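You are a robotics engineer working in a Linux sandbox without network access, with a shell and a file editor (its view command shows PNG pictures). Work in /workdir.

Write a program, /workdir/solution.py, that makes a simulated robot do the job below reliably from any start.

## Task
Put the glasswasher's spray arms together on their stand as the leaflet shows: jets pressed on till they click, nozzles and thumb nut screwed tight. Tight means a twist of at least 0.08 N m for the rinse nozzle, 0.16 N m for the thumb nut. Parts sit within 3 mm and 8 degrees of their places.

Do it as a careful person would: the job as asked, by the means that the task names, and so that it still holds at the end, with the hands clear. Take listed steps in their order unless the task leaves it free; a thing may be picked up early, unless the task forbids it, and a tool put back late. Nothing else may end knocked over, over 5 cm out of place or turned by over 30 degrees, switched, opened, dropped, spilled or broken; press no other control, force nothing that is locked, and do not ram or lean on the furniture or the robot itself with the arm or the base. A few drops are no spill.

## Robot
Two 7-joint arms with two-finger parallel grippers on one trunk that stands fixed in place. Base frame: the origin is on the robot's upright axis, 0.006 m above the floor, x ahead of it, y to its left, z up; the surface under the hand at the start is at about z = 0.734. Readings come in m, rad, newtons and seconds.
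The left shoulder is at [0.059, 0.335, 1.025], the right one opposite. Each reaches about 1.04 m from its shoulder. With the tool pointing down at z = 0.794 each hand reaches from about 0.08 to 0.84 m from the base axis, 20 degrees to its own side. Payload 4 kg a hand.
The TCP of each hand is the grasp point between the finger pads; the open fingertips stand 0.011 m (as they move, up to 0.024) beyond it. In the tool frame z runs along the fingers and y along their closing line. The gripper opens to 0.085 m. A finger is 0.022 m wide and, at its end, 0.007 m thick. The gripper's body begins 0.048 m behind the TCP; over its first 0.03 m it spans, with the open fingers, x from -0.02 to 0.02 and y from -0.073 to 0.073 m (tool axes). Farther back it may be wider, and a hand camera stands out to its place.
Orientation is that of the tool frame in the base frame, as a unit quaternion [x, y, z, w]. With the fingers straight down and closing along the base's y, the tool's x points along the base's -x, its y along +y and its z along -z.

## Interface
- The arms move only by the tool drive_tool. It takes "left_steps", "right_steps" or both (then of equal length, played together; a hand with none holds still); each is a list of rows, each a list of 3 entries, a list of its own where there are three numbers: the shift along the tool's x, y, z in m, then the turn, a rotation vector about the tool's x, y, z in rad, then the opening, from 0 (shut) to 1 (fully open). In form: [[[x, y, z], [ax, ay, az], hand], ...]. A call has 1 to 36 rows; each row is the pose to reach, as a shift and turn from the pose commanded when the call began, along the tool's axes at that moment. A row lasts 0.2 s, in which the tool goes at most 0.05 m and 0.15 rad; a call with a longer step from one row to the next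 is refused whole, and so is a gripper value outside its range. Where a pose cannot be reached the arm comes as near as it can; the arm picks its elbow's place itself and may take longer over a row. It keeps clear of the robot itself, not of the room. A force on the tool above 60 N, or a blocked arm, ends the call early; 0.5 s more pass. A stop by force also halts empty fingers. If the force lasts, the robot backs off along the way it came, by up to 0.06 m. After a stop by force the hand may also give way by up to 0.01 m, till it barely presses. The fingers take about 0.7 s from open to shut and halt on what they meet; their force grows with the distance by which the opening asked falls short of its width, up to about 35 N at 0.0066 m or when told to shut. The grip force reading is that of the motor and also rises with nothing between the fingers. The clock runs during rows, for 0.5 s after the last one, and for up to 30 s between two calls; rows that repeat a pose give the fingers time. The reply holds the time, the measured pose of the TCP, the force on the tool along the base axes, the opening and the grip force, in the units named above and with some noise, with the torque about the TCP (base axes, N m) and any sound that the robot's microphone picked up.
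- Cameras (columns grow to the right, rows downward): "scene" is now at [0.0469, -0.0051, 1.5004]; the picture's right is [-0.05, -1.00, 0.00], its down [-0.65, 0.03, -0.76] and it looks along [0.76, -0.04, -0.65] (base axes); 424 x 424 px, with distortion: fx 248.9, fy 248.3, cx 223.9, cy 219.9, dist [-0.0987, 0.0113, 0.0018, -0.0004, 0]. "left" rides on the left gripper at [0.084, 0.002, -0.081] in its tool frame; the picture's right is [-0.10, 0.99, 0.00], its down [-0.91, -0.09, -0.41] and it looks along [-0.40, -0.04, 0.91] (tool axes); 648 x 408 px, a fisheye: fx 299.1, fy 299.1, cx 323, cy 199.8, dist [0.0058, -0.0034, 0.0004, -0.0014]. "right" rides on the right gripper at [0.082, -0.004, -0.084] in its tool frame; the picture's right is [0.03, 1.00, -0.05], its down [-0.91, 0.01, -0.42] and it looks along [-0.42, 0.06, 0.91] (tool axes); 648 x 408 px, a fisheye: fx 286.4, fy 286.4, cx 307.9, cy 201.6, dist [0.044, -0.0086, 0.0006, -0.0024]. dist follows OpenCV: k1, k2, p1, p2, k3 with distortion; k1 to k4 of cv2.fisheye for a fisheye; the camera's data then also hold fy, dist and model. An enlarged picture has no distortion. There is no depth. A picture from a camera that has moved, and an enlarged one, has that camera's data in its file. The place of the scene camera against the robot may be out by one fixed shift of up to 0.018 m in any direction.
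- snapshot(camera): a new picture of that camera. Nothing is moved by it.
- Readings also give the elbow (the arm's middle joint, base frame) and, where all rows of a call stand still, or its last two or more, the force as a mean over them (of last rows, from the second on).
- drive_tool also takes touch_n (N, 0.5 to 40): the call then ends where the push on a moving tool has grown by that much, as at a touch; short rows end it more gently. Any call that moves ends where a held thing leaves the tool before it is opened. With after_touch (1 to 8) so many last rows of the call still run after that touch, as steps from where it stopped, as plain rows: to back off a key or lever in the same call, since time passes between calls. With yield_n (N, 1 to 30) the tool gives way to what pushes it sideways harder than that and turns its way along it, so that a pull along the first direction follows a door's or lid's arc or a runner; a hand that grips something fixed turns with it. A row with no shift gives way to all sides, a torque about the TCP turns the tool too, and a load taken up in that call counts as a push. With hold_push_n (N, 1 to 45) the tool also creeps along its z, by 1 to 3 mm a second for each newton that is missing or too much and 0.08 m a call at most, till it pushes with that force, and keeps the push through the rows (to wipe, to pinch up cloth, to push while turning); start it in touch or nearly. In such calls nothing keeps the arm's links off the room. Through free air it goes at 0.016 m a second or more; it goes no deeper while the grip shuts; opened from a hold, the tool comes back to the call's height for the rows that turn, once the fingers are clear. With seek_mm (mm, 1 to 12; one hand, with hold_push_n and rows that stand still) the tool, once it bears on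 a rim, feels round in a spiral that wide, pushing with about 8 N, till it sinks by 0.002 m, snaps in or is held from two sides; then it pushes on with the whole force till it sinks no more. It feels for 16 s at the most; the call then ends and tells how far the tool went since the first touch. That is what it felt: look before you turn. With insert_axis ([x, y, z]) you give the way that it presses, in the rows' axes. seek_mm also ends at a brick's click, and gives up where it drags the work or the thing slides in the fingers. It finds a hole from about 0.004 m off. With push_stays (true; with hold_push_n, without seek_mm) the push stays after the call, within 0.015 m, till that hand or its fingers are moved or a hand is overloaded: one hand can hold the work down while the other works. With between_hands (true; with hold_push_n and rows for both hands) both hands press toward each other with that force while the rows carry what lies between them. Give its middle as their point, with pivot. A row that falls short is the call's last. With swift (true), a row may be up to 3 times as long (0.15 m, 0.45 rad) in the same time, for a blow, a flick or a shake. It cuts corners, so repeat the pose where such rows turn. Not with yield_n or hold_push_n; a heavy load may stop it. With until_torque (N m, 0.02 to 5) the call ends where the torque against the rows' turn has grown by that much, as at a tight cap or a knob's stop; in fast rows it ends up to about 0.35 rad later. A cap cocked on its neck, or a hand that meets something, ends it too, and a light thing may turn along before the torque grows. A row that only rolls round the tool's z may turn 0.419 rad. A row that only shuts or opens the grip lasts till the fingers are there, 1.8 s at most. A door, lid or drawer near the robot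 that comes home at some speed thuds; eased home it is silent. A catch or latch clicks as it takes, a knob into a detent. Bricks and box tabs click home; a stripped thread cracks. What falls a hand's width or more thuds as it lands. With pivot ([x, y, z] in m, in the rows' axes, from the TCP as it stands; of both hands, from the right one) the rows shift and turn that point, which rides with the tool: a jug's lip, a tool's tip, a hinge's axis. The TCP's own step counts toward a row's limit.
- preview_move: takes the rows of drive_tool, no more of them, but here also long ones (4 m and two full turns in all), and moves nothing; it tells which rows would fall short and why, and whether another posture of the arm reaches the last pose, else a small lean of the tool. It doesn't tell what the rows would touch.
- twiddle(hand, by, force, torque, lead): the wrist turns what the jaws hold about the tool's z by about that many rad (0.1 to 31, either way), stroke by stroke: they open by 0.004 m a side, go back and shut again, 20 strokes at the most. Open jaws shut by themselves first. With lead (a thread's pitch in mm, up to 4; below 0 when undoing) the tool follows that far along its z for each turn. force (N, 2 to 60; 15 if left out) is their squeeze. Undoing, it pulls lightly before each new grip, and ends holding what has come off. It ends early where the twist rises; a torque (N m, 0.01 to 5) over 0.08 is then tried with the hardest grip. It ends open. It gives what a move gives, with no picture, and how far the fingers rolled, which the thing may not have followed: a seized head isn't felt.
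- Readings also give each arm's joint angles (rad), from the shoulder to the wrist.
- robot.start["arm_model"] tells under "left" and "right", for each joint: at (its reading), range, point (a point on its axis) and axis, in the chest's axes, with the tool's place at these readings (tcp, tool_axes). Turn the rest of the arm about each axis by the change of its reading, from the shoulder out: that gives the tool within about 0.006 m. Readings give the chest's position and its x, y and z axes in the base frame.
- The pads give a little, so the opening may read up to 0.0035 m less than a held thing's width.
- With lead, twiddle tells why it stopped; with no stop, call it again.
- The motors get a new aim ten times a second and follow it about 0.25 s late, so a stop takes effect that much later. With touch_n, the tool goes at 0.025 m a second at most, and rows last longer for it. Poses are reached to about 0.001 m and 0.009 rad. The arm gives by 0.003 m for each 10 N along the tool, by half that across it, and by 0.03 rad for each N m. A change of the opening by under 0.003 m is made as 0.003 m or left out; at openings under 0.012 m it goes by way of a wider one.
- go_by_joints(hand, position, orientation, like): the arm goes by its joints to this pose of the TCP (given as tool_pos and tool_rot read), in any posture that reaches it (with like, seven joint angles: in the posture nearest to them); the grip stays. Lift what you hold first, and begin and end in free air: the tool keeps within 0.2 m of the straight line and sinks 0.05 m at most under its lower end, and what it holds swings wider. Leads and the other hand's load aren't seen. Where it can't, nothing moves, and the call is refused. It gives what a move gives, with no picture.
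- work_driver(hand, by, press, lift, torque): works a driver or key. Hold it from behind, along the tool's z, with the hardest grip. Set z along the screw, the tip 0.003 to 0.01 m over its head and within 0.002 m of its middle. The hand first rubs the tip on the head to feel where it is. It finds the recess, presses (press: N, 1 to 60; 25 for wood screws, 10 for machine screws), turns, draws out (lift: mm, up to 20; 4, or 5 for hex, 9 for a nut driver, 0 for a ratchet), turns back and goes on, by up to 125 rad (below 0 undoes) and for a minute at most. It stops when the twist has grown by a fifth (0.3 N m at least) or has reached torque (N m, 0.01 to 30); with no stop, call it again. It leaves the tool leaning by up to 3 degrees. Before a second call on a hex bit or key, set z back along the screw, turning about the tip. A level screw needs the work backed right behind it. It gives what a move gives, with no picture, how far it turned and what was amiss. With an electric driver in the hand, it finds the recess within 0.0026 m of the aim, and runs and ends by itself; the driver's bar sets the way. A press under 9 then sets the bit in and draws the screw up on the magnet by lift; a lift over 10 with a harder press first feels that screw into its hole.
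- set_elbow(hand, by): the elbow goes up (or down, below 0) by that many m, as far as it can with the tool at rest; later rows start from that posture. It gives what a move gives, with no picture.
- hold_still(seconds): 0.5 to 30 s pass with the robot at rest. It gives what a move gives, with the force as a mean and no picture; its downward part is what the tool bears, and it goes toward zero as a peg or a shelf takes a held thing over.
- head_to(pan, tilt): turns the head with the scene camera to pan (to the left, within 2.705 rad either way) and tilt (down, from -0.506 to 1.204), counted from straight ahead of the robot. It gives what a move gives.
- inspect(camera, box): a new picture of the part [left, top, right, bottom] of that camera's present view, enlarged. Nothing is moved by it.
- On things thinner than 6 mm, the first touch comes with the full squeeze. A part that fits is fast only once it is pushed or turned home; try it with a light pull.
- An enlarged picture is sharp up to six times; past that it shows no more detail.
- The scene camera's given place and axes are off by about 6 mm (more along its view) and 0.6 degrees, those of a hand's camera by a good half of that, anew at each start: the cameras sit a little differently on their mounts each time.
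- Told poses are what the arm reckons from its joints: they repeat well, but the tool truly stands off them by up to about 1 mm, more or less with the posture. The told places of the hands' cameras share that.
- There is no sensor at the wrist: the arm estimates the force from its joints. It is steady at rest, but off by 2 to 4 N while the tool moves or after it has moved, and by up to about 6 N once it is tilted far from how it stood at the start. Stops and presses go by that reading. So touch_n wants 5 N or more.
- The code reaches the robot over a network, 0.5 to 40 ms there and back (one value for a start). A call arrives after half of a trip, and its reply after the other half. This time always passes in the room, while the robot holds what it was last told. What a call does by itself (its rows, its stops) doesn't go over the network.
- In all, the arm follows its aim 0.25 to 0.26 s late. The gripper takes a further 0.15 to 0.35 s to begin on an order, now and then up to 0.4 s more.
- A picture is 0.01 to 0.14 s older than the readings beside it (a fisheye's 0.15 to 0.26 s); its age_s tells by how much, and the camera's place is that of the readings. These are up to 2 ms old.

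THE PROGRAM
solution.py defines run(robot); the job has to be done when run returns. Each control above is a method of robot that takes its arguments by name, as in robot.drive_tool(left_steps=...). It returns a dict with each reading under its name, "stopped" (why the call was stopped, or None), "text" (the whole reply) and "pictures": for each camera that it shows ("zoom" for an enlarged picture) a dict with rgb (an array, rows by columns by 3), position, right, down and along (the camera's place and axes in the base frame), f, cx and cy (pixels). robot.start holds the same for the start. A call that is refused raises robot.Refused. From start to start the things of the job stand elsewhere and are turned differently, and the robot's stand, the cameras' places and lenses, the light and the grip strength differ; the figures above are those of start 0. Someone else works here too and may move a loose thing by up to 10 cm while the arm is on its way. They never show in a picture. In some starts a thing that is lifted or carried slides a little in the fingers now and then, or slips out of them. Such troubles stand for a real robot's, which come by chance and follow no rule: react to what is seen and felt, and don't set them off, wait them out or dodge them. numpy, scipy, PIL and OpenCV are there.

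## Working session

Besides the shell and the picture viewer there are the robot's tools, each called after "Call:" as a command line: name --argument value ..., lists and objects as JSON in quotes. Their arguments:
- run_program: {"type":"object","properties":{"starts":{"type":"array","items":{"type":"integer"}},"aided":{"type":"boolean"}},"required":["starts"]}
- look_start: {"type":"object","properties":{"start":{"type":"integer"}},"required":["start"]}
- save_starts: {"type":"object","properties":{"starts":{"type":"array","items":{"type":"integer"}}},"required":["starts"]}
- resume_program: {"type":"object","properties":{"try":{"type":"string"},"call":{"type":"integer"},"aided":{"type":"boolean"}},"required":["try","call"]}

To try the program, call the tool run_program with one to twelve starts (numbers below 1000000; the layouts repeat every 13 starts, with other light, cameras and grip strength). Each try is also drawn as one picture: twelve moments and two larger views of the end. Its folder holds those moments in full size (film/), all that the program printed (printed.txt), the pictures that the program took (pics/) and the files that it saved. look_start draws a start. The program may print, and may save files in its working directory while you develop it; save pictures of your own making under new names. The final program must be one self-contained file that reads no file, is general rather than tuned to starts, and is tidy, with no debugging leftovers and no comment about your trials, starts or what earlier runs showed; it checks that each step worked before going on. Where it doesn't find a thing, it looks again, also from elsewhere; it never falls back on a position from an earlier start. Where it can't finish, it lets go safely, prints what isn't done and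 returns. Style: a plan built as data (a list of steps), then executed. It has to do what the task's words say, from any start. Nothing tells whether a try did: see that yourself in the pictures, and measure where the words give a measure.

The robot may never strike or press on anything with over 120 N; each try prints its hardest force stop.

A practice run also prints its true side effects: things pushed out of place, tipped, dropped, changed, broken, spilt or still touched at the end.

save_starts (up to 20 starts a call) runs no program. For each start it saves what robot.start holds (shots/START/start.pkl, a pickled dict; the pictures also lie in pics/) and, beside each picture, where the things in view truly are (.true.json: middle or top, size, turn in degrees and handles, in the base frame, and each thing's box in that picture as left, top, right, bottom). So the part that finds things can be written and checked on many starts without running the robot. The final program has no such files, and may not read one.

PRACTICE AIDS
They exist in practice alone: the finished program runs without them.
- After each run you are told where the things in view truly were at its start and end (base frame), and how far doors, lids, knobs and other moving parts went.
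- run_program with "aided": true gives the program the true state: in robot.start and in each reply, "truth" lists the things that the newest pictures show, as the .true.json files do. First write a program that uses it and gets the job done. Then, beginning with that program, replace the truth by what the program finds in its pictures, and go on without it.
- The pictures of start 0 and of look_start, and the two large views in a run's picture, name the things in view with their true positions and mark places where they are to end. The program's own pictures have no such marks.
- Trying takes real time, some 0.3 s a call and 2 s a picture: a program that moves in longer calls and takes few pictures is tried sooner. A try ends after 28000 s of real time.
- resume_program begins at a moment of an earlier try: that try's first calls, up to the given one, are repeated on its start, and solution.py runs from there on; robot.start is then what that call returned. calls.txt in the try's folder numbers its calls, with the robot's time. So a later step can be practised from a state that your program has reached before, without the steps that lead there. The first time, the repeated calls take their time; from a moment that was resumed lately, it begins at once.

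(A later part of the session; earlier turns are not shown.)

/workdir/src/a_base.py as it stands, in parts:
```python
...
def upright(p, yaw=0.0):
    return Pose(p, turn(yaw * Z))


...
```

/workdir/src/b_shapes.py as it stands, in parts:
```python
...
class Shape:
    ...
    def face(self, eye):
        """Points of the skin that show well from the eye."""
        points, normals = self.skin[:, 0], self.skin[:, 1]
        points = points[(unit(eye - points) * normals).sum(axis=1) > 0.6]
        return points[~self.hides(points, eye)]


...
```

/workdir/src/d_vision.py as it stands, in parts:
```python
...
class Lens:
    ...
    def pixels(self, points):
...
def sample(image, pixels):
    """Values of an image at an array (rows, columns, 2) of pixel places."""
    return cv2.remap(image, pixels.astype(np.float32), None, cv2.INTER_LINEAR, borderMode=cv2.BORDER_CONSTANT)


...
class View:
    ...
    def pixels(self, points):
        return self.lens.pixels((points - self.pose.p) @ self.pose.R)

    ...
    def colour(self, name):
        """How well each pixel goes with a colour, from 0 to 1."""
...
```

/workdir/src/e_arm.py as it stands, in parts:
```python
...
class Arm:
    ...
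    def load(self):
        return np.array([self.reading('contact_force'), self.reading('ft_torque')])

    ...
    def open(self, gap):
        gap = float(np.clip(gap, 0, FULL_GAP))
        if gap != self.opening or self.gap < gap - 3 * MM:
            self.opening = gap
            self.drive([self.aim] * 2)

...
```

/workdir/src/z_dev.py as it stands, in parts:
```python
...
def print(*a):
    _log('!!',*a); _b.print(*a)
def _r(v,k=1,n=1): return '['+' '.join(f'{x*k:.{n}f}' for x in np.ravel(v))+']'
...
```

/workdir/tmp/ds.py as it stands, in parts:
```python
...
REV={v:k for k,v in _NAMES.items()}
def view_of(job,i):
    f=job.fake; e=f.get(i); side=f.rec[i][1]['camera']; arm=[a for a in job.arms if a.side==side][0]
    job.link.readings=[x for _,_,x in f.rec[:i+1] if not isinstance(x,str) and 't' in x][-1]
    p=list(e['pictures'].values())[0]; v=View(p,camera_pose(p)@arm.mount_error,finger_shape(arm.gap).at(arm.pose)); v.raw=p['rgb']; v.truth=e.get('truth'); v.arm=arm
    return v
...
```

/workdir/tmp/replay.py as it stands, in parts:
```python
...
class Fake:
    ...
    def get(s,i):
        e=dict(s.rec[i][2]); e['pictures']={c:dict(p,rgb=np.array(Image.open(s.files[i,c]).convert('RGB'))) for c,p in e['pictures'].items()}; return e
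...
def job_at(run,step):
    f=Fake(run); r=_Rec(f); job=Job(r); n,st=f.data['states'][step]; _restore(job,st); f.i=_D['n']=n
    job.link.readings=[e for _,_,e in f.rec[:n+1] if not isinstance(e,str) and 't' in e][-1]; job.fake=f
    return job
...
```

```bash
cd /workdir && cat src/z_dev.py tmp/ed.py tmp/dev.py tmp/ds.py tmp/replay.py tmp/lg.sh tmp/x.py tmp/world.py; ls runs | tail -30; nproc; free -g
```

```text
# ================= development harness =================
import builtins as _b, pickle as _pk, time as _tm, traceback as _tb, sys as _sys, base64 as _b64, zlib as _zl
np.set_printoptions(precision=4,suppress=True,linewidth=200)
_D=dict(n=0,truth={},rec=[],log=None,job=None,t=0,fresh=[])
_NAMES={'stand':'spindle stand','bush':'bearing bush','sleeve':'spacer sleeve','nut':'thumb nut','jet':'wash jet','nozzle':'rinse nozzle','wash arm':'wash arm','rinse arm':'rinse arm'}
def _log(*a):
    if _D['log']: _b.print(*a,file=_D['log'],flush=True)
def print(*a):
    _log('!!',*a); _b.print(*a)
def _r(v,k=1,n=1): return '['+' '.join(f'{x*k:.{n}f}' for x in np.ravel(v))+']'
class _Rec:
    def __init__(s,robot): s._r=robot; s.start=robot.start; s.Refused=robot.Refused; s._keep('start',{},robot.start)
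    def _keep(s,name,kw,r):
        e={k:v for k,v in r.items() if k not in('pictures','text')}
        e['pictures']={c:{k:(v if k!='rgb' else None) for k,v in p.items()} for c,p in (r.get('pictures') or {}).items()}
        _D['rec'].append((name,kw,e))
        if r.get('truth'): _D['fresh']=r['truth']
    def __getattr__(s,name):
        def f(**kw):
            _D['n']+=1
            try: r=getattr(s._r,name)(**kw)
            except s.Refused as e:
                _log(f' #{_D["n"]} {name} REFUSED {e}'); _D['rec'].append((name,kw,str(e))); raise
            s._keep(name,kw,r)
            if 't' in r:
                _D['t']=r['t']; h=kw.get('hand') or ('left' if 'left_steps' in kw else 'right')
                opt={k:v for k,v in kw.items() if k not in('left_steps','right_steps','hand','position','orientation','like')}
                ex={k:r[k] for k in('heard','fingers rolled','strokes') if r.get(k) is not None}
                q=r[h+'_joint angles']
                _log(f' #{_D["n"]} {name[:5]} {h[0]} n={len(kw.get(h+"_steps",[]))} t={r["t"]:.0f} p={_r(r[h+"_tool_pos"],1000)} F={_r(r[h+"_contact_force"],1,0)} gap={r[h+"_finger_gap"]*1000:.1f} q3={q[2]:.2f} q4={q[3]:.2f} q7={q[6]:.1f}',opt or '',ex or '',str(r['stopped'] or '')[:90])
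            else: _log(f' #{_D["n"]} {name}',kw.get('box',''))
            return r
        return f
def _vs(thing):
    c=[t for t in _D['fresh'] if t['name']==_NAMES[thing.kind.name]]
    if not c: return ''
    h={'wash arm':27/24,'rinse arm':22/20}.get(thing.kind.name,1)*thing.kind.height
    m=thing.pose@(h/2*Z); t=min(c,key=lambda t:norm(np.array(t['centre'])-m))
    y='' if thing.kind.round else f' yaw {np.degrees(wrap(thing.pose.yaw-np.radians(t["yaw"]),np.pi)):.1f}'
    return f'{thing.kind.name} err{_r(m-t["centre"],1000)}{y} tilt {np.degrees(np.arccos(min(1,thing.pose.R[2,2]))):.1f}/{t["tilt"]}'
def _after(cls,name,fn):
    old=getattr(cls,name)
    def new(self,*a,**k):
        r=old(self,*a,**k); _log('   ',name,fn(self,r,*a)); return r
    setattr(cls,name,new)
_search=search
def search(*a,**k):
    r=_search(*a,**k); who=_sys._getframe(1).f_code.co_name
    if who not in('candidates','<listcomp>'): _log('      search',who,_r([s for s,_ in r],1,2))
    return r
_after(Bench,'candidates',lambda s,r,v,core,shape,col,*a:f'{col} r={norm(core.edges[:,0,:2]).max()*1000:.0f} '+' '.join(f'{x:.2f}' for x,_ in r))
_after(Bench,'take_stock',lambda s,r,*a:' '.join((_vs(t) or t.kind.name).split(' tilt')[0].replace(' err','') for t in s.loose))
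_after(Bench,'check_loose',lambda s,r,p,*a:_vs(p))
_held=Bench.check_held
def _ch(s,p,v,*a):
    l=p.local; r=_held(s,p,v,*a); d=l.inverse@p.local
    _log('    check_held',f'{match([v],p.kind.shape,p.pose):.2f} d{_r(d@(p.kind.height/2*Z)-p.kind.height/2*Z,1000)} r{_r(np.degrees(turn_vector(d.R)))}',_vs(p)); return r
Bench.check_held=_ch
_after(Bench,'track',lambda s,r,*a:f'{_r(s.stand.pose.p,1000)} {np.degrees(s.stand.pose.yaw):.1f} '+'; '.join((f'rel {np.degrees(wrap(t.local.yaw,np.pi)):.1f} ' if t.parent else '')+_vs(t) for t in s.fitted.values() if not t.kind.round))
_after(Bench,'find_stand',lambda s,r,*a:r and _vs(s.stand))
_after(Bench,'sight',lambda s,r,t,p,*a:f'{_r(r,1000)} moved {_r(r-p,1000)}')
_after(Bench,'heights_on',lambda s,r,seat,*a:_r(r,1000)+(_vs(s.fitted[seat.name]) if seat.name in s.fitted else ''))
_after(Mover,'calibrate',lambda s,r,arm,name,*a:f'{arm.side} {name} {_r(arm.mount.R@arm.mount_error.p,1000)} {_r(np.degrees(turn_vector(arm.mount_error.R)),1,2)} size {s.bench.size*1000:.4f} table {s.bench.table:.4f}')
_after(Mover,'choose_grasp',lambda s,r,*a:f'{r[0].side} lean {math.acos(min(1,-(r[1]@r[2][0]).R[2,2])):.2f} at {_r(r[2][0].p,1000,0)} twist {r[0].twist(r[1]@r[2][0]):.2f}->{r[0].twist(r[3]@r[2][0]):.2f} stretch {r[0].stretch(r[1]@r[2][0]):.3f}->{r[0].stretch(r[3]@r[2][0]):.3f}')
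_after(Job,'outline_tray',lambda s,r,arm,i:f'{_r(s.bench.trays[i].mean(0),1000,0)} {_r(norm(np.diff(s.bench.trays[i],axis=0))[:2],1000,0)}')
_after(Mover,'choose_stance',lambda s,r,*a:f'{r[0].side} lean {math.acos(min(1,-r[1].R[2,2])):.2f} swing {r[2]:.1f}')
def _py(thing):
    c=[t for t in _D['fresh'] if t['name']==_NAMES[thing.kind.name]]
    return c and (lambda t:f"{_r(t['centre'],1000)} yaw {t['yaw']} tilt {t['tilt']}")(min(c,key=lambda t:norm(np.array(t['centre'])-thing.middle)))
_after(Job,'stroke',lambda s,r,arm,p,*a:f'{_py(p)} | {_py(p.parent)} q3 {arm.reading("joint angles")[2]:.2f}')
def _tw(s,r,arm,p,axis,*a):
    a,b=[e for _,_,e in _D['rec'][-3:-1]]; d=lambda k:np.array(a[arm.side+k])-b[arm.side+k]
    return f'{r:.2f} dT {d("_ft_torque")[2]:.2f} dF {np.cross(d("_contact_force"),axis-s.bench.stand.pose.p)[2]:.2f} grip {a[arm.side+"_gripper_force"]} {_py(p)} | {_py(p.parent)}'
_after(Job,'try_twist',_tw)
def _state(job):
    b=job.bench; P=lambda p:p and (p.p,p.R)
    names={id(t):n for n,t in b.fitted.items()}
    return dict(arms=[(P(a.mount_error),a.calibrated,a.opening,a.parked,a.rest,a.joint_points,a.joint_axes,P(a.rest_pose),P(a.mount)) for a in job.arms],ahead=job.ahead,
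        bench=(b.table,b.size,b.measured,b.trays,None),loose=[(t.kind.name,P(t.pose)) for t in b.loose],
        fitted=[(n,t.kind.name,P(t.local),names.get(id(t.parent)),t.fast) for n,t in b.fitted.items()])
def _restore(job,s):
    b=job.bench; Q=lambda p:p and Pose(*p); job.ahead=s['ahead']
    for a,v in zip(job.arms,s['arms']):
        a.mount_error,a.calibrated,a.opening,a.parked,a.rest,a.joint_points,a.joint_axes,a.rest_pose,a.mount=Q(v[0]),*v[1:7],Q(v[7]),Q(v[8])
    b.table,b.size,b.measured,b.trays,p=s['bench']; b.kit=make_kit(b.size)
    b.loose=[Thing(b.kit[k],Q(p)) for k,p in s['loose']]
    seats={x.name:x for st in PLAN for x in st.arguments if isinstance(x,Seat)}
    for n,k,p,par,*fast in s['fitted']:
        t=b.fitted[n]=Thing(b.kit[k],Q(p)); t.parent=b.fitted.get(par); t.seat=seats.get(n); t.fast=fast[0] if fast else k=='jet'
_carry=carry_out
def carry_out(job,step):
    i=PLAN.index(step)
    if _RESUME and i<_RESUME[0]: return True
    if _RESUME and i==_RESUME[0]: _restore(job,_pk.loads(_zl.decompress(_b64.b64decode(_RESUME[1]))))
    if _STOP is not None and i>=_STOP: raise KeyboardInterrupt
    _D['job']=job; _D.setdefault('states',{})[i]=(_D['n'],_state(job))
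    _log(f'== {i} {step.words}  (call {_D["n"]}, t {_D["t"]:.0f}, cpu {_tm.process_time():.0f}, wall {_tm.time()-_D["t0"]:.0f})')
    return _carry(job,step)
_run=run
def run(robot,save=True):
    _D['log']=_D['log'] or open('log.txt','w'); _D['t0']=_tm.time()
    try: _run(_Rec(robot))
    except KeyboardInterrupt: pass
    except Exception: _log(_tb.format_exc()[-700:]); _b.print('CRASH')
    _log(f'== end (call {_D["n"]}, t {_D["t"]:.0f}, cpu {_tm.process_time():.0f}, wall {_tm.time()-_D["t0"]:.0f})')
    if save: _pk.dump(dict(rec=_D['rec'],states=_D.get('states'),resume=_RESUME),open('rec.pkl','wb'))
def ed(f,*pairs):
    f='/workdir/src/'+f; s=open(f).read()
    for a,b in zip(pairs[::2],pairs[1::2]):
        assert s.count(a)==1,(f,s.count(a),a); s=s.replace(a,b)
    open(f,'w').write(s)
def fn(f,name,new):
    """replace a def (any indent) by new text"""
    import re
    f='/workdir/src/'+f; L=open(f).read().split('\n')
    i=[k for k,l in enumerate(L) if re.match(r'\s*def '+name+r'\(',l)]; assert len(i)==1,(name,i); i=i[0]
    ind=len(L[i])-len(L[i].lstrip()); j=i+1
    while j<len(L) and (not L[j].strip() or len(L[j])-len(L[j].lstrip())>ind): j+=1
    while not L[j-1].strip(): j-=1
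    L[i:j]=new.strip('\n').split('\n') if new.strip() else []
    if not new.strip():
        while i<len(L) and not L[i].strip() and not L[i-1].strip() and (ind or not L[i-2].strip()): del L[i]
    open(f,'w').write('\n'.join(L))
import glob,pickle,sys,time
sys.path.insert(0,'/workdir/tmp')
from mont import mont
for _f in sorted(glob.glob('/workdir/src/[a-y]_*.py')): exec(compile(open(_f).read(),_f,'exec'))
np.set_printoptions(precision=4,suppress=True,linewidth=180)
def draw(view,items,crop=True,up=1):
    im=np.ascontiguousarray(view.raw if hasattr(view,'raw') else view.rgb).astype(np.uint8); im=cv2.resize(im,None,fx=up,fy=up,interpolation=cv2.INTER_CUBIC); allp=[]
    for k,(sh,po) in enumerate(items):
        px=(view.trace(sh,po)[1]+0.5)*up-0.5; allp+=list(px)
        for u,v in px: cv2.circle(im,(int(round(u*16)),int(round(v*16))),16,[(255,0,0),(255,0,255),(0,255,255),(255,128,0)][k%4],-1,cv2.LINE_AA,4)
    if crop and allp:
        a=np.array(allp); c=(a.min(0)+a.max(0))/2; h=(a.max(0)-a.min(0)).max()/2+20
        im=cv2.getRectSubPix(im,(int(2*h),int(2*h)),tuple(map(float,c)))
    return im
def truth(e,name,near=None):
    c=[t for t in e['truth'] if t['name']==name]
    if near is not None: c.sort(key=lambda t:np.linalg.norm(np.array(t['centre'])[:2]-near[:2]))
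    t=c[0]; return upright([*t['centre'][:2],t['foot_top_z'][0]],np.radians(t['yaw']))
def toolpose(e):
    r=e['read']; h=e['cam']; return Pose(r[h+'_tool_pos'],Rotation.from_quat(r[h+'_tool_rot']).as_matrix())
exec(open('/workdir/tmp/replay.py').read())
import re
REV={v:k for k,v in _NAMES.items()}
def view_of(job,i):
    f=job.fake; e=f.get(i); side=f.rec[i][1]['camera']; arm=[a for a in job.arms if a.side==side][0]
    job.link.readings=[x for _,_,x in f.rec[:i+1] if not isinstance(x,str) and 't' in x][-1]
    p=list(e['pictures'].values())[0]; v=View(p,camera_pose(p)@arm.mount_error,finger_shape(arm.gap).at(arm.pose)); v.raw=p['rgb']; v.truth=e.get('truth'); v.arm=arm
    return v
def marks(job,tag): return [int(m) for m in re.findall(rf'^X {tag} (\d+)',open(job.fake.d+'/log.txt').read(),re.M)]
"""exec after setting RUN; gives replay(hooks) which reruns the current src on recorded replies"""
exec(open('/workdir/tmp/dev.py').read())
exec(compile(open('/workdir/src/z_dev.py').read(),'z_dev','exec'))
import builtins,io,os
print=builtins.print
from PIL import Image
class Done(BaseException): pass
class Fake:
    class Refused(Exception): pass
    def __init__(s,run,skip=0):
        s.d=f'/workdir/runs/{run}' if os.path.isdir(f'/workdir/runs/{run}') else sorted(glob.glob(f'/workdir/runs/{run}*'))[-1]; s.data=pickle.load(open(s.d+'/rec.pkl','rb')); s.rec=s.data['rec']
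        files=sorted(glob.glob(s.d+'/pics/*.png'),key=lambda f:int(os.path.basename(f).split('_')[0])); s.files={}
        n0=len(s.rec[0][2]['pictures']); 
        for f in files[:n0]: s.files[0,f.split('_')[-1][:-4]]=f
        it=iter(files[n0:])
        for i,(n,kw,e) in enumerate(s.rec):
            if i and not isinstance(e,str):
                for c in e['pictures']: s.files[i,c]=next(it,None)
        s.start=s.get(0); s.i=0
    def get(s,i):
        e=dict(s.rec[i][2]); e['pictures']={c:dict(p,rgb=np.array(Image.open(s.files[i,c]).convert('RGB'))) for c,p in e['pictures'].items()}; return e
    def __getattr__(s,name):
        def f(**kw):
            s.i+=1
            if s.i>=len(s.rec) or s.rec[s.i][0]!=name: print('replay diverges at',s.i,name,s.i<len(s.rec) and s.rec[s.i][0]); raise Done
            if isinstance(s.rec[s.i][2],str): raise s.Refused(s.rec[s.i][2])
            return s.get(s.i)
        return f
def job_at(run,step):
    f=Fake(run); r=_Rec(f); job=Job(r); n,st=f.data['states'][step]; _restore(job,st); f.i=_D['n']=n
    job.link.readings=[e for _,_,e in f.rec[:n+1] if not isinstance(e,str) and 't' in e][-1]; job.fake=f
    return job
CALLS=[]
_s2=search
def search(views,shape,*a,**k):
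    r=_s2(views,shape,*a,**k); CALLS.append(dict(n=_D['n'],who=sys._getframe(1).f_code.co_name,views=views,shape=shape,a=a,k=k,r=r)); return r
def replay(run,step,last=None,log=False):
    job=job_at(run,step); _D['log']=sys.stdout if log else None
    try:
        for i in range(step,(last or step)+1): _carry(job,PLAN[i])
    except (Done,RuntimeError): pass
    return job
def show(calls,cols=3,size=500,k=1,up=2):
    mont([draw(v,[(c['shape'],p) for _,p in c['r'][:k]],up=up) for c in calls for v in c['views']],cols,size,'/workdir/tmp/a.png')
#!/bin/bash
# lg.sh [run prefix] from-step to-step [all]
d=/workdir/runs/$1; [ -d $d ] || d=$(ls -d /workdir/runs/$1* | tail -1)
awk -v a=$2 -v b=${3:-99} '/^== /{s=($2=="end")?s:$2} s>=a&&s<=b' $d/log.txt | if [ -z "$4" ]; then grep -v "^ #[0-9]* \(drive\|go_by\|inspect\|snapshot\)[^{]*$"; else cat; fi | sed 's/stopped in row/stop/; s/(\(left\|right\) hand)//; s/the force on the tool changed by as much as was asked.*/touch/; s/  */ /g' | cut -c1-200
def _run(robot):
    job=Job(robot); b=job.bench
    for st in PLAN[:4]:
        if not carry_out(job,st): return
    rng=np.random.default_rng(int(b.size*1e9)); rev={v:k for k,v in _NAMES.items()}
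    for part in sorted(b.loose,key=lambda p:p.pose.p[1]):
        if not part.kind.round: continue
        try:
            arm,part.pose,hold,_=job.choose_grasp(part,[(0,upright(part.pose.p+.1*Z,y)) for y in np.arange(0,6.28,.3)],.05,rng.uniform(0,.5))
            job.pick(arm,part,hold)
        except Trouble as e:
            _log('X',e); arm.held=None; arm.open(.05); job.rise(arm); continue
        h=rng.choice([.04,.09,.15]); tray=min(b.trays,key=lambda t:norm(t.mean(0)-part.pose.p)); mode=rng.choice([0,1]) if part.kind.name!='nut' else 1
        try:
            arm.lift(h-.02)
            if mode: arm.glide(arm.aim.turned(.8*arm.aim.R[:,1]))
            d=unit((tray.mean(0)-part.pose.p)*[1,1,0]); arm.held=None; arm.opening=hold.width+6*MM
            arm.drive([arm.aim+i*6*MM*d for i in range(1,6)])
        except Trouble as e: _log('X',e); arm.held=None
        part.attach(None,upright(b.floor(part.pose.p))); arm.look()
        _log('X drop',part.kind.name,h,mode,_py(part),_r(part.pose.p,1000,0))
    for tray in b.trays:
        arm=job.nearest_arm(tray.mean(0)); job.overlook(arm,tray.mean(0),.2); _log('X over',_D['n'])
        for t in list(_D['fresh']):
            if t['name'] in rev and t.get('tilt',0)>20 and inside(tray,t['centre'])>-.03:
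                p=np.array(t['centre']); k=b.kit[rev[t['name']]]
                job.travel(arm,arm.within_reach(upright(b.floor(p),arm.bearing(p))@grip_pose(.02,.2)+.045*Z)); arm.open(2*k.radius+PLAY); arm.look(p+(k.radius+14*MM)*spokes(8)); _log('X close',_D['n'],t)
    job.withdraw(); _D.setdefault('states',{})[4]=(_D['n'],_state(job))
exec(open('/workdir/tmp/dev.py').read())
import json
NM={'spindle stand':'stand','bearing bush':'bush','spacer sleeve':'sleeve','thumb nut':'nut','wash jet':'jet','rinse nozzle':'nozzle','wash arm':'wash arm','rinse arm':'rinse arm'}
def things_of(k):
    T=[]
    for f in sorted(glob.glob(f'/workdir/shots/{k}/pics/*.true.json'))[::-1]:
        for t in json.load(open(f))['things']:
            if not any(u['name']==t['name'] and u['centre']==t['centre'] for u in T): T.append(t)
    return T
def world(k):
    class R: start=pickle.load(open(f'/workdir/shots/{k}/start.pkl','rb'))
    job=Job(R); b=job.bench; T=things_of(k)
    st=[t for t in T if t['name']=='spindle stand'][0]; wa=[t for t in T if t['name']=='wash arm'][0]
    b.size=wa['size'][0]/280; b.kit=make_kit(b.size); b.table=st['foot_top_z'][0]; b.measured=True
    for t in T:
        if 'centre' not in t: continue
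        p=upright([*t['centre'][:2],t['foot_top_z'][0]],np.radians(t['yaw']))
        if t['name']=='parts tray': b.trays.append(p@(np.array([(1,-1,1),(1,1,1),(-1,1,1),(-1,-1,1)])*t['size']/[2,2,1]))
        elif t['name']=='spindle stand': b.fitted['stand']=Thing(b.kit['stand'],p)
        elif t['name'] in NM: b.loose.append(Thing(b.kit[NM[t['name']]],p))
    if len(b.trays)==1:
        P=np.vstack([p.points for p in b.loose if inside(b.trays[0],p.pose.p)<0]); c=cv2.boxPoints(cv2.minAreaRect(np.float32(P[:,:2]))); m=c.mean(0)
        b.trays.append(np.c_[c+0.04*unit(c-m),[b.table+0.015]*4])
    for a in job.arms: a.parked=True
    for t in b.trays: job.nearest_arm(t.mean(0)).calibrated=True
    return job
006_start0
007_start0
008_start0
009_start0
010_start0
011_start0
012_start0
013_start0
014_start0
015_start0
017_start0
018_start0
019_start0
020_start0
021_start0
022_start0
023_start0
024_start0
025_start0
026_start0
027_start0
028_start1
028_start7
028_start9
029_start1
029_start10
029_start2
029_start4
029_start5
029_start7
2
               total        used        free      shared  buff/cache   available
Mem:               3           0           3           0           0           3
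Swap:              0           0           0
```

```bash
cd /workdir && grep -n "choose_grasp\|^!!\|^== \|choose_stance" runs/028_start9/log.txt | cut -c1-150; cat tmp/p1.py; python3 -c "
import pickle;s=pickle.load(open('shots/9/start.pkl','rb'));print(s.keys())"; cat shots/9/pics/000_scene.true.json | python3 -c "
import json,sys
for t in json.load(sys.stdin)['things']: print(t['name'],t.get('centre') or t.get('top'),t.get('size'),t.get('yaw'))"
```

```text
1:== 0 find the trays  (call 0, t 0, cpu 0, wall 0)
6:== 1 calibrate the hand cameras  (call 4, t 15, cpu 1, wall 12)
36:== 2 find the parts  (call 16, t 38, cpu 3, wall 32)
59:== 3 find the stand  (call 25, t 53, cpu 7, wall 49)
65:== 4 put on the lower bush  (call 28, t 59, cpu 8, wall 54)
66:    choose_grasp left lean 0.80 at [-11 0 27] twist 0.25->-0.12 stretch 0.676->0.694
107:== 5 put on the wash arm  (call 53, t 120, cpu 9, wall 117)
108:    choose_grasp right lean 0.66 at [-8 -1 26] twist -1.05->0.80 stretch 0.716->0.408
122:!! put on the wash arm: the right arm was stopped: stopped in row 31 (right hand): the arm was blocked (upper arm on something outside); the comma
156:    choose_grasp right lean 0.66 at [-8 -1 26] twist -1.04->0.79 stretch 0.715->0.407
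168:!! put on the wash arm: the right arm was stopped: stopped in row 31 (right hand): the arm was blocked (upper arm on something outside); the comma
202:    choose_grasp right lean 0.80 at [-9 0 25] twist -1.07->0.69 stretch 0.716->0.373
243:== 6 click on jet 1  (call 133, t 320, cpu 23, wall 301)
244:    choose_grasp right lean 0.15 at [-2 0 29] twist 0.00->0.54 stretch 0.656->0.589
332:== 7 click on jet 2  (call 180, t 397, cpu 27, wall 382)
333:    choose_grasp right lean 0.15 at [-2 0 29] twist 0.00->-0.19 stretch 0.612->0.533
381:== 8 click on jet 3  (call 209, t 438, cpu 30, wall 433)
382:    choose_grasp right lean 0.15 at [-2 0 29] twist 0.00->-0.28 stretch 0.664->0.436
428:== 9 click on jet 4  (call 236, t 482, cpu 32, wall 480)
429:    choose_grasp right lean 0.80 at [-12 0 28] twist 0.76->0.89 stretch 0.564->0.334
436:!! click on jet 4: the jet is not where it was seen
465:    choose_grasp right lean 0.30 at [-5 0 29] twist 0.00->0.87 stretch 0.685->0.391
510:== 10 put on the sleeve  (call 281, t 563, cpu 38, wall 559)
511:    choose_grasp right lean 0.42 at [-6 0 29] twist 0.76->0.15 stretch 0.415->0.399
560:== 11 put on the rinse arm  (call 306, t 616, cpu 42, wall 610)
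561:    choose_grasp right lean 0.15 at [-2 0 27] twist 0.38->-0.89 stretch 0.412->0.511
603:== 12 put on nozzle 1  (call 328, t 665, cpu 46, wall 662)
604:    choose_grasp right lean 0.15 at [-2 0 28] twist 0.00->-0.24 stretch 0.350->0.561
670:== 13 put on nozzle 2  (call 359, t 718, cpu 51, wall 723)
671:    choose_grasp right lean 0.15 at [-2 0 28] twist 0.00->-0.80 stretch 0.384->0.460
715:== 14 screw nozzle 1 tight  (call 381, t 758, cpu 54, wall 769)
716:    choose_stance right lean 0.00 swing 1.6
791:== 15 screw nozzle 2 tight  (call 426, t 887, cpu 58, wall 946)
792:    choose_stance right lean 0.00 swing 1.3
876:== 16 put on the upper bush  (call 477, t 1018, cpu 61, wall 1114)
877:    choose_grasp right lean 0.00 at [0 0 26] twist 0.00->-0.10 stretch 0.336->0.544
890:!! put on the upper bush: the bush is no longer between the fingers
909:    choose_grasp right lean 0.15 at [-2 0 28] twist 0.75->0.16 stretch 0.304->0.498
952:== 17 put on the thumb nut  (call 518, t 1090, cpu 66, wall 1179)
953:    choose_grasp right lean 0.15 at [-2 0 27] twist 0.00->0.17 stretch 0.436->0.503
997:== 18 screw the thumb nut tight  (call 540, t 1127, cpu 69, wall 1215)
998:    choose_stance right lean 0.00 swing 2.4
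1088:== 19 set the arms as the leaflet shows  (call 595, t 1338, cpu 72, wall 1507)
1135:!! The spray arms are assembled.
1136:== end (call 625, t 1391, cpu 75, wall 1561)
exec(open('/workdir/tmp/world.py').read())
shift=np.array([float(x) for x in sys.argv[1].split(',')]+[0])
for k in map(int,sys.argv[2:]):
    job=world(k); b=job.bench; out=[]; b.stand.pose+=shift; job.find_parts=lambda *a:0
    def slide(s): out.append(f'SLIDE{s[:2].round(2)}'); b.stand.pose+=s
    job.slide_stand=slide
    def pick(arm,part,hold,*a): job.got=(arm,part,hold)
    job.pick=pick; t0=time.time(); sf=job.shortfall(b.stand.pose)
    for st in PLAN:
        if not st.arguments: continue
        seat=st.arguments[0]
        try:
            if seat.name not in b.fitted:
                if not any(p.kind.name==seat.kind for p in b.loose): out.append('-'); part=Thing(b.kit[seat.kind],Pose())
                else:
                    arm,yaw=job.fetch(seat); _,part,hold=job.got; b.loose.remove(part)
                    out.append(f"{seat.kind[:2]}{arm.side[0].upper()}{math.acos(min(1,-hold.pose.R[2,2])):.1f}"+('' if part.kind.round else f'/{np.degrees(wrap(yaw-seat.yaw,np.pi)):.0f}'))
                part.attach(b.fitted[seat.on],upright(b.point(seat,seat.z),b.stand.pose.yaw+seat.yaw)); part.seat=seat; b.fitted[seat.name]=part
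            else:
                part=b.fitted[seat.name]; w=2*part.kind.radius
                arm,h,sw=job.choose_stance(part,lambda l:grip_pose(w,l,4*MM),w+PLAY,seat.thread/seat.pitch+1)
                out.append(f"[{arm.side[0].upper()}{math.acos(min(1,-h.R[2,2])):.1f} {sw:.1f}]")
        except Trouble as e: out.append(str(e)); break
    print(k,f'{sf:.2f}',' '.join(out).replace('0.','.'),f'{time.time()-t0:.0f}s')
dict_keys(['stopped', 'text', 't', 'left_tool_pos', 'left_tool_rot', 'left_contact_force', 'left_ft_torque', 'left_finger_gap', 'left_gripper_force', 'left_joint angles', 'left_elbow', 'right_tool_pos', 'right_tool_rot', 'right_contact_force', 'right_ft_torque', 'right_finger_gap', 'right_gripper_force', 'right_joint angles', 'right_elbow', 'chest position', 'chest axes', 'head pan, tilt', 'pictures', 'arm_model'])
spindle stand [0.568, -0.441, 0.808] [0.152, 0.121, 0.138] -153.0
bearing bush [0.308, -0.529, 0.75] [0.032, 0.031, 0.014] -92.0
wash arm [0.836, -0.176, 0.757] [0.283, 0.048, 0.027] 126.0
spacer sleeve [0.421, -0.673, 0.758] [0.025, 0.024, 0.03] 140.0
rinse arm [0.277, -0.725, 0.754] [0.239, 0.035, 0.022] 141.0
bearing bush [0.248, -0.599, 0.75] [0.032, 0.031, 0.014] 55.0
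wash jet [0.835, -0.283, 0.752] [0.018, 0.018, 0.018] -44.0
wash jet [0.761, -0.234, 0.752] [0.018, 0.018, 0.018] -30.0
wash jet [0.713, -0.27, 0.752] [0.018, 0.018, 0.018] -96.0
rinse nozzle [0.347, -0.596, 0.754] [0.021, 0.021, 0.021] -46.0
rinse nozzle [0.338, -0.653, 0.754] [0.021, 0.021, 0.021] 2.0
thumb nut [0.373, -0.692, 0.753] [0.034, 0.034, 0.02] 158.0
parts tray [0.334, -0.679, 0.746] [0.277, 0.308, 0.014] -131.0
glasswasher arm set leaflet [0.653, -0.775, 0.872] [0.42, 0.193, 0.265] -134.0
```

```bash
cd /workdir && cat > tmp/g1.py <<'E'
exec(open('/workdir/tmp/ds.py').read())
for run in ['029_start1','029_start2','029_start4','029_start5','029_start7','029_start10']:
    f=Fake(run); st=max(f.data['states']); job=job_at(run,st); b=job.bench
    out={}
    for i,(n,kw,e) in enumerate(f.rec):
        if n!='inspect' or i<f.data['states'][2][0]: continue
        v=view_of(job,i)
        for t in v.truth or []:
            if t['name'] in('wash jet','rinse nozzle','wash arm','bearing bush','rinse arm','thumb nut','spacer sleeve') and t.get('tilt',0)<3:
                k=b.kit[REV[t['name']]]; p=upright([*t['centre'][:2],t['foot_top_z'][0]],np.radians(t['yaw']))
                pts=v.face(k.shape,p)
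                if len(pts)<8: continue
                px=v.pixels(pts)[None]; out.setdefault(k.name,[]).append((sample(v.colour(k.colour),px).mean(),np.median(sample(v.rgb,px)[0],axis=0),i))
    print(run)
    for k,L in out.items():
        L.sort(key=lambda x:x[0]); print('  ',k,len(L),'med %.2f'%L[len(L)//2][0],_r(L[len(L)//2][1],1,0),' low:',' '.join(f'{a:.2f}{_r(c,1,0)}#{i}' for a,c,i in L[:3]))
E
python3 tmp/g1.py
```

```text
029_start1
   bush 8 med 1.00 [234 228 214]  low: 0.99[213 208 194]#76 1.00[236 229 215]#62 1.00[247 243 230]#66
   sleeve 2 med 1.00 [61 61 58]  low: 1.00[66 68 63]#66 1.00[61 61 58]#106
   rinse arm 2 med 0.68 [133 128 114]  low: 0.68[145 141 127]#66 0.68[133 128 114]#206
   jet 9 med 1.00 [202 179 80]  low: 0.88[219 202 128]#71 1.00[183 162 77]#141 1.00[211 181 88]#66
   nozzle 6 med 1.00 [120 91 35]  low: 0.53[212 202 160]#66 0.60[216 199 156]#206 1.00[184 160 66]#71
   nut 2 med 1.00 [49 49 46]  low: 1.00[61 61 58]#66 1.00[49 49 46]#206
   wash arm 2 med 1.00 [90 126 170]  low: 1.00[93 128 174]#71 1.00[90 126 170]#186
029_start2
   bush 8 med 1.00 [193 182 185]  low: 1.00[215 203 205]#62 1.00[197 186 189]#66 1.00[196 185 188]#66
   sleeve 3 med 1.00 [57 56 59]  low: 1.00[77 77 81]#66 1.00[57 56 59]#75 1.00[64 63 66]#140
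   rinse arm 2 med 0.69 [160 150 148]  low: 0.69[168 158 156]#212 0.69[160 150 148]#66
   nozzle 8 med 1.00 [113 76 18]  low: 0.60[188 174 132]#212 0.63[193 186 148]#66 0.99[178 164 94]#66
   nut 4 med 1.00 [61 60 63]  low: 0.91[88 87 93]#212 0.95[86 86 91]#66 1.00[61 60 63]#75
   wash arm 2 med 1.00 [69 101 174]  low: 1.00[74 106 183]#71 1.00[69 101 174]#199
   jet 12 med 1.00 [226 199 63]  low: 1.00[221 197 84]#71 1.00[223 199 100]#71 1.00[222 198 83]#71
029_start4
   bush 5 med 1.00 [241 199 184]  low: 1.00[254 212 195]#62 1.00[248 205 191]#66 1.00[241 199 184]#66
   sleeve 3 med 1.00 [43 40 39]  low: 1.00[62 52 48]#66 1.00[43 40 39]#75 1.00[49 40 37]#113
   rinse arm 1 med 0.68 [136 109 95]  low: 0.68[136 109 95]#66
   jet 5 med 1.00 [197 157 74]  low: 0.81[216 198 127]#71 0.91[215 196 121]#71 1.00[197 157 74]#66
   nozzle 3 med 1.00 [175 129 41]  low: 1.00[182 117 37]#66 1.00[175 129 41]#71 1.00[150 86 11]#90
   nut 2 med 1.00 [46 37 32]  low: 1.00[76 63 59]#66 1.00[46 37 32]#123
   wash arm 1 med 1.00 [89 113 166]  low: 1.00[89 113 166]#71
029_start5
   wash arm 3 med 0.98 [79 119 195]  low: 0.98[86 130 211]#209 0.98[79 119 195]#66 1.00[74 123 213]#62
   jet 10 med 0.95 [240 216 98]  low: 0.36[250 229 169]#167 0.37[254 243 164]#209 0.44[241 224 153]#66
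   nozzle 7 med 1.00 [125 88 32]  low: 0.20[199 183 168]#71 1.00[149 117 49]#66 1.00[106 68 23]#75
   bush 4 med 1.00 [194 190 189]  low: 1.00[204 198 198]#71 1.00[203 197 197]#71 1.00[194 190 189]#89
   sleeve 3 med 1.00 [54 54 55]  low: 0.33[107 108 109]#203 1.00[54 54 55]#71 1.00[63 63 63]#192
   rinse arm 3 med 0.76 [166 161 154]  low: 0.16[149 113 37]#195 0.76[166 161 154]#192 0.78[147 142 137]#71
   nut 3 med 1.00 [47 48 48]  low: 1.00[56 57 59]#71 1.00[47 48 48]#122 1.00[66 66 68]#192
029_start7
   bush 7 med 1.00 [164 174 182]  low: 1.00[171 179 187]#62 1.00[200 208 220]#66 1.00[188 198 208]#66
   sleeve 2 med 1.00 [53 59 66]  low: 1.00[66 73 82]#66 1.00[53 59 66]#187
   rinse arm 2 med 0.74 [134 140 147]  low: 0.74[129 135 141]#66 0.74[134 140 147]#187
   nozzle 6 med 1.00 [114 81 15]  low: 0.75[165 155 108]#66 1.00[135 109 30]#66 1.00[78 58 11]#76
   nut 3 med 1.00 [62 70 78]  low: 1.00[59 66 74]#66 1.00[62 70 78]#110 1.00[60 67 75]#187
   wash arm 2 med 1.00 [63 85 129]  low: 1.00[62 84 129]#71 1.00[63 85 129]#175
   jet 9 med 1.00 [182 180 44]  low: 1.00[182 157 57]#71 1.00[184 159 74]#71 1.00[188 164 90]#71
029_start10
   bush 6 med 1.00 [179 180 182]  low: 1.00[183 184 189]#31 1.00[177 179 183]#35 1.00[174 177 180]#35
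   sleeve 3 med 1.00 [49 53 58]  low: 0.94[78 84 91]#72 1.00[49 53 58]#35 1.00[29 31 33]#43
   rinse arm 2 med 0.69 [111 113 108]  low: 0.69[113 115 110]#35 0.69[111 113 108]#155
   jet 11 med 1.00 [169 155 38]  low: 0.95[170 156 37]#43 1.00[186 172 60]#35 1.00[199 188 98]#35
   nut 2 med 1.00 [48 52 57]  low: 1.00[48 51 56]#35 1.00[48 52 57]#155
   wash arm 2 med 1.00 [75 109 206]  low: 1.00[74 104 197]#39 1.00[75 109 206]#174
   nozzle 5 med 1.00 [81 51 2]  low: 1.00[126 101 20]#39 1.00[111 84 14]#39 1.00[81 51 2]#114
```

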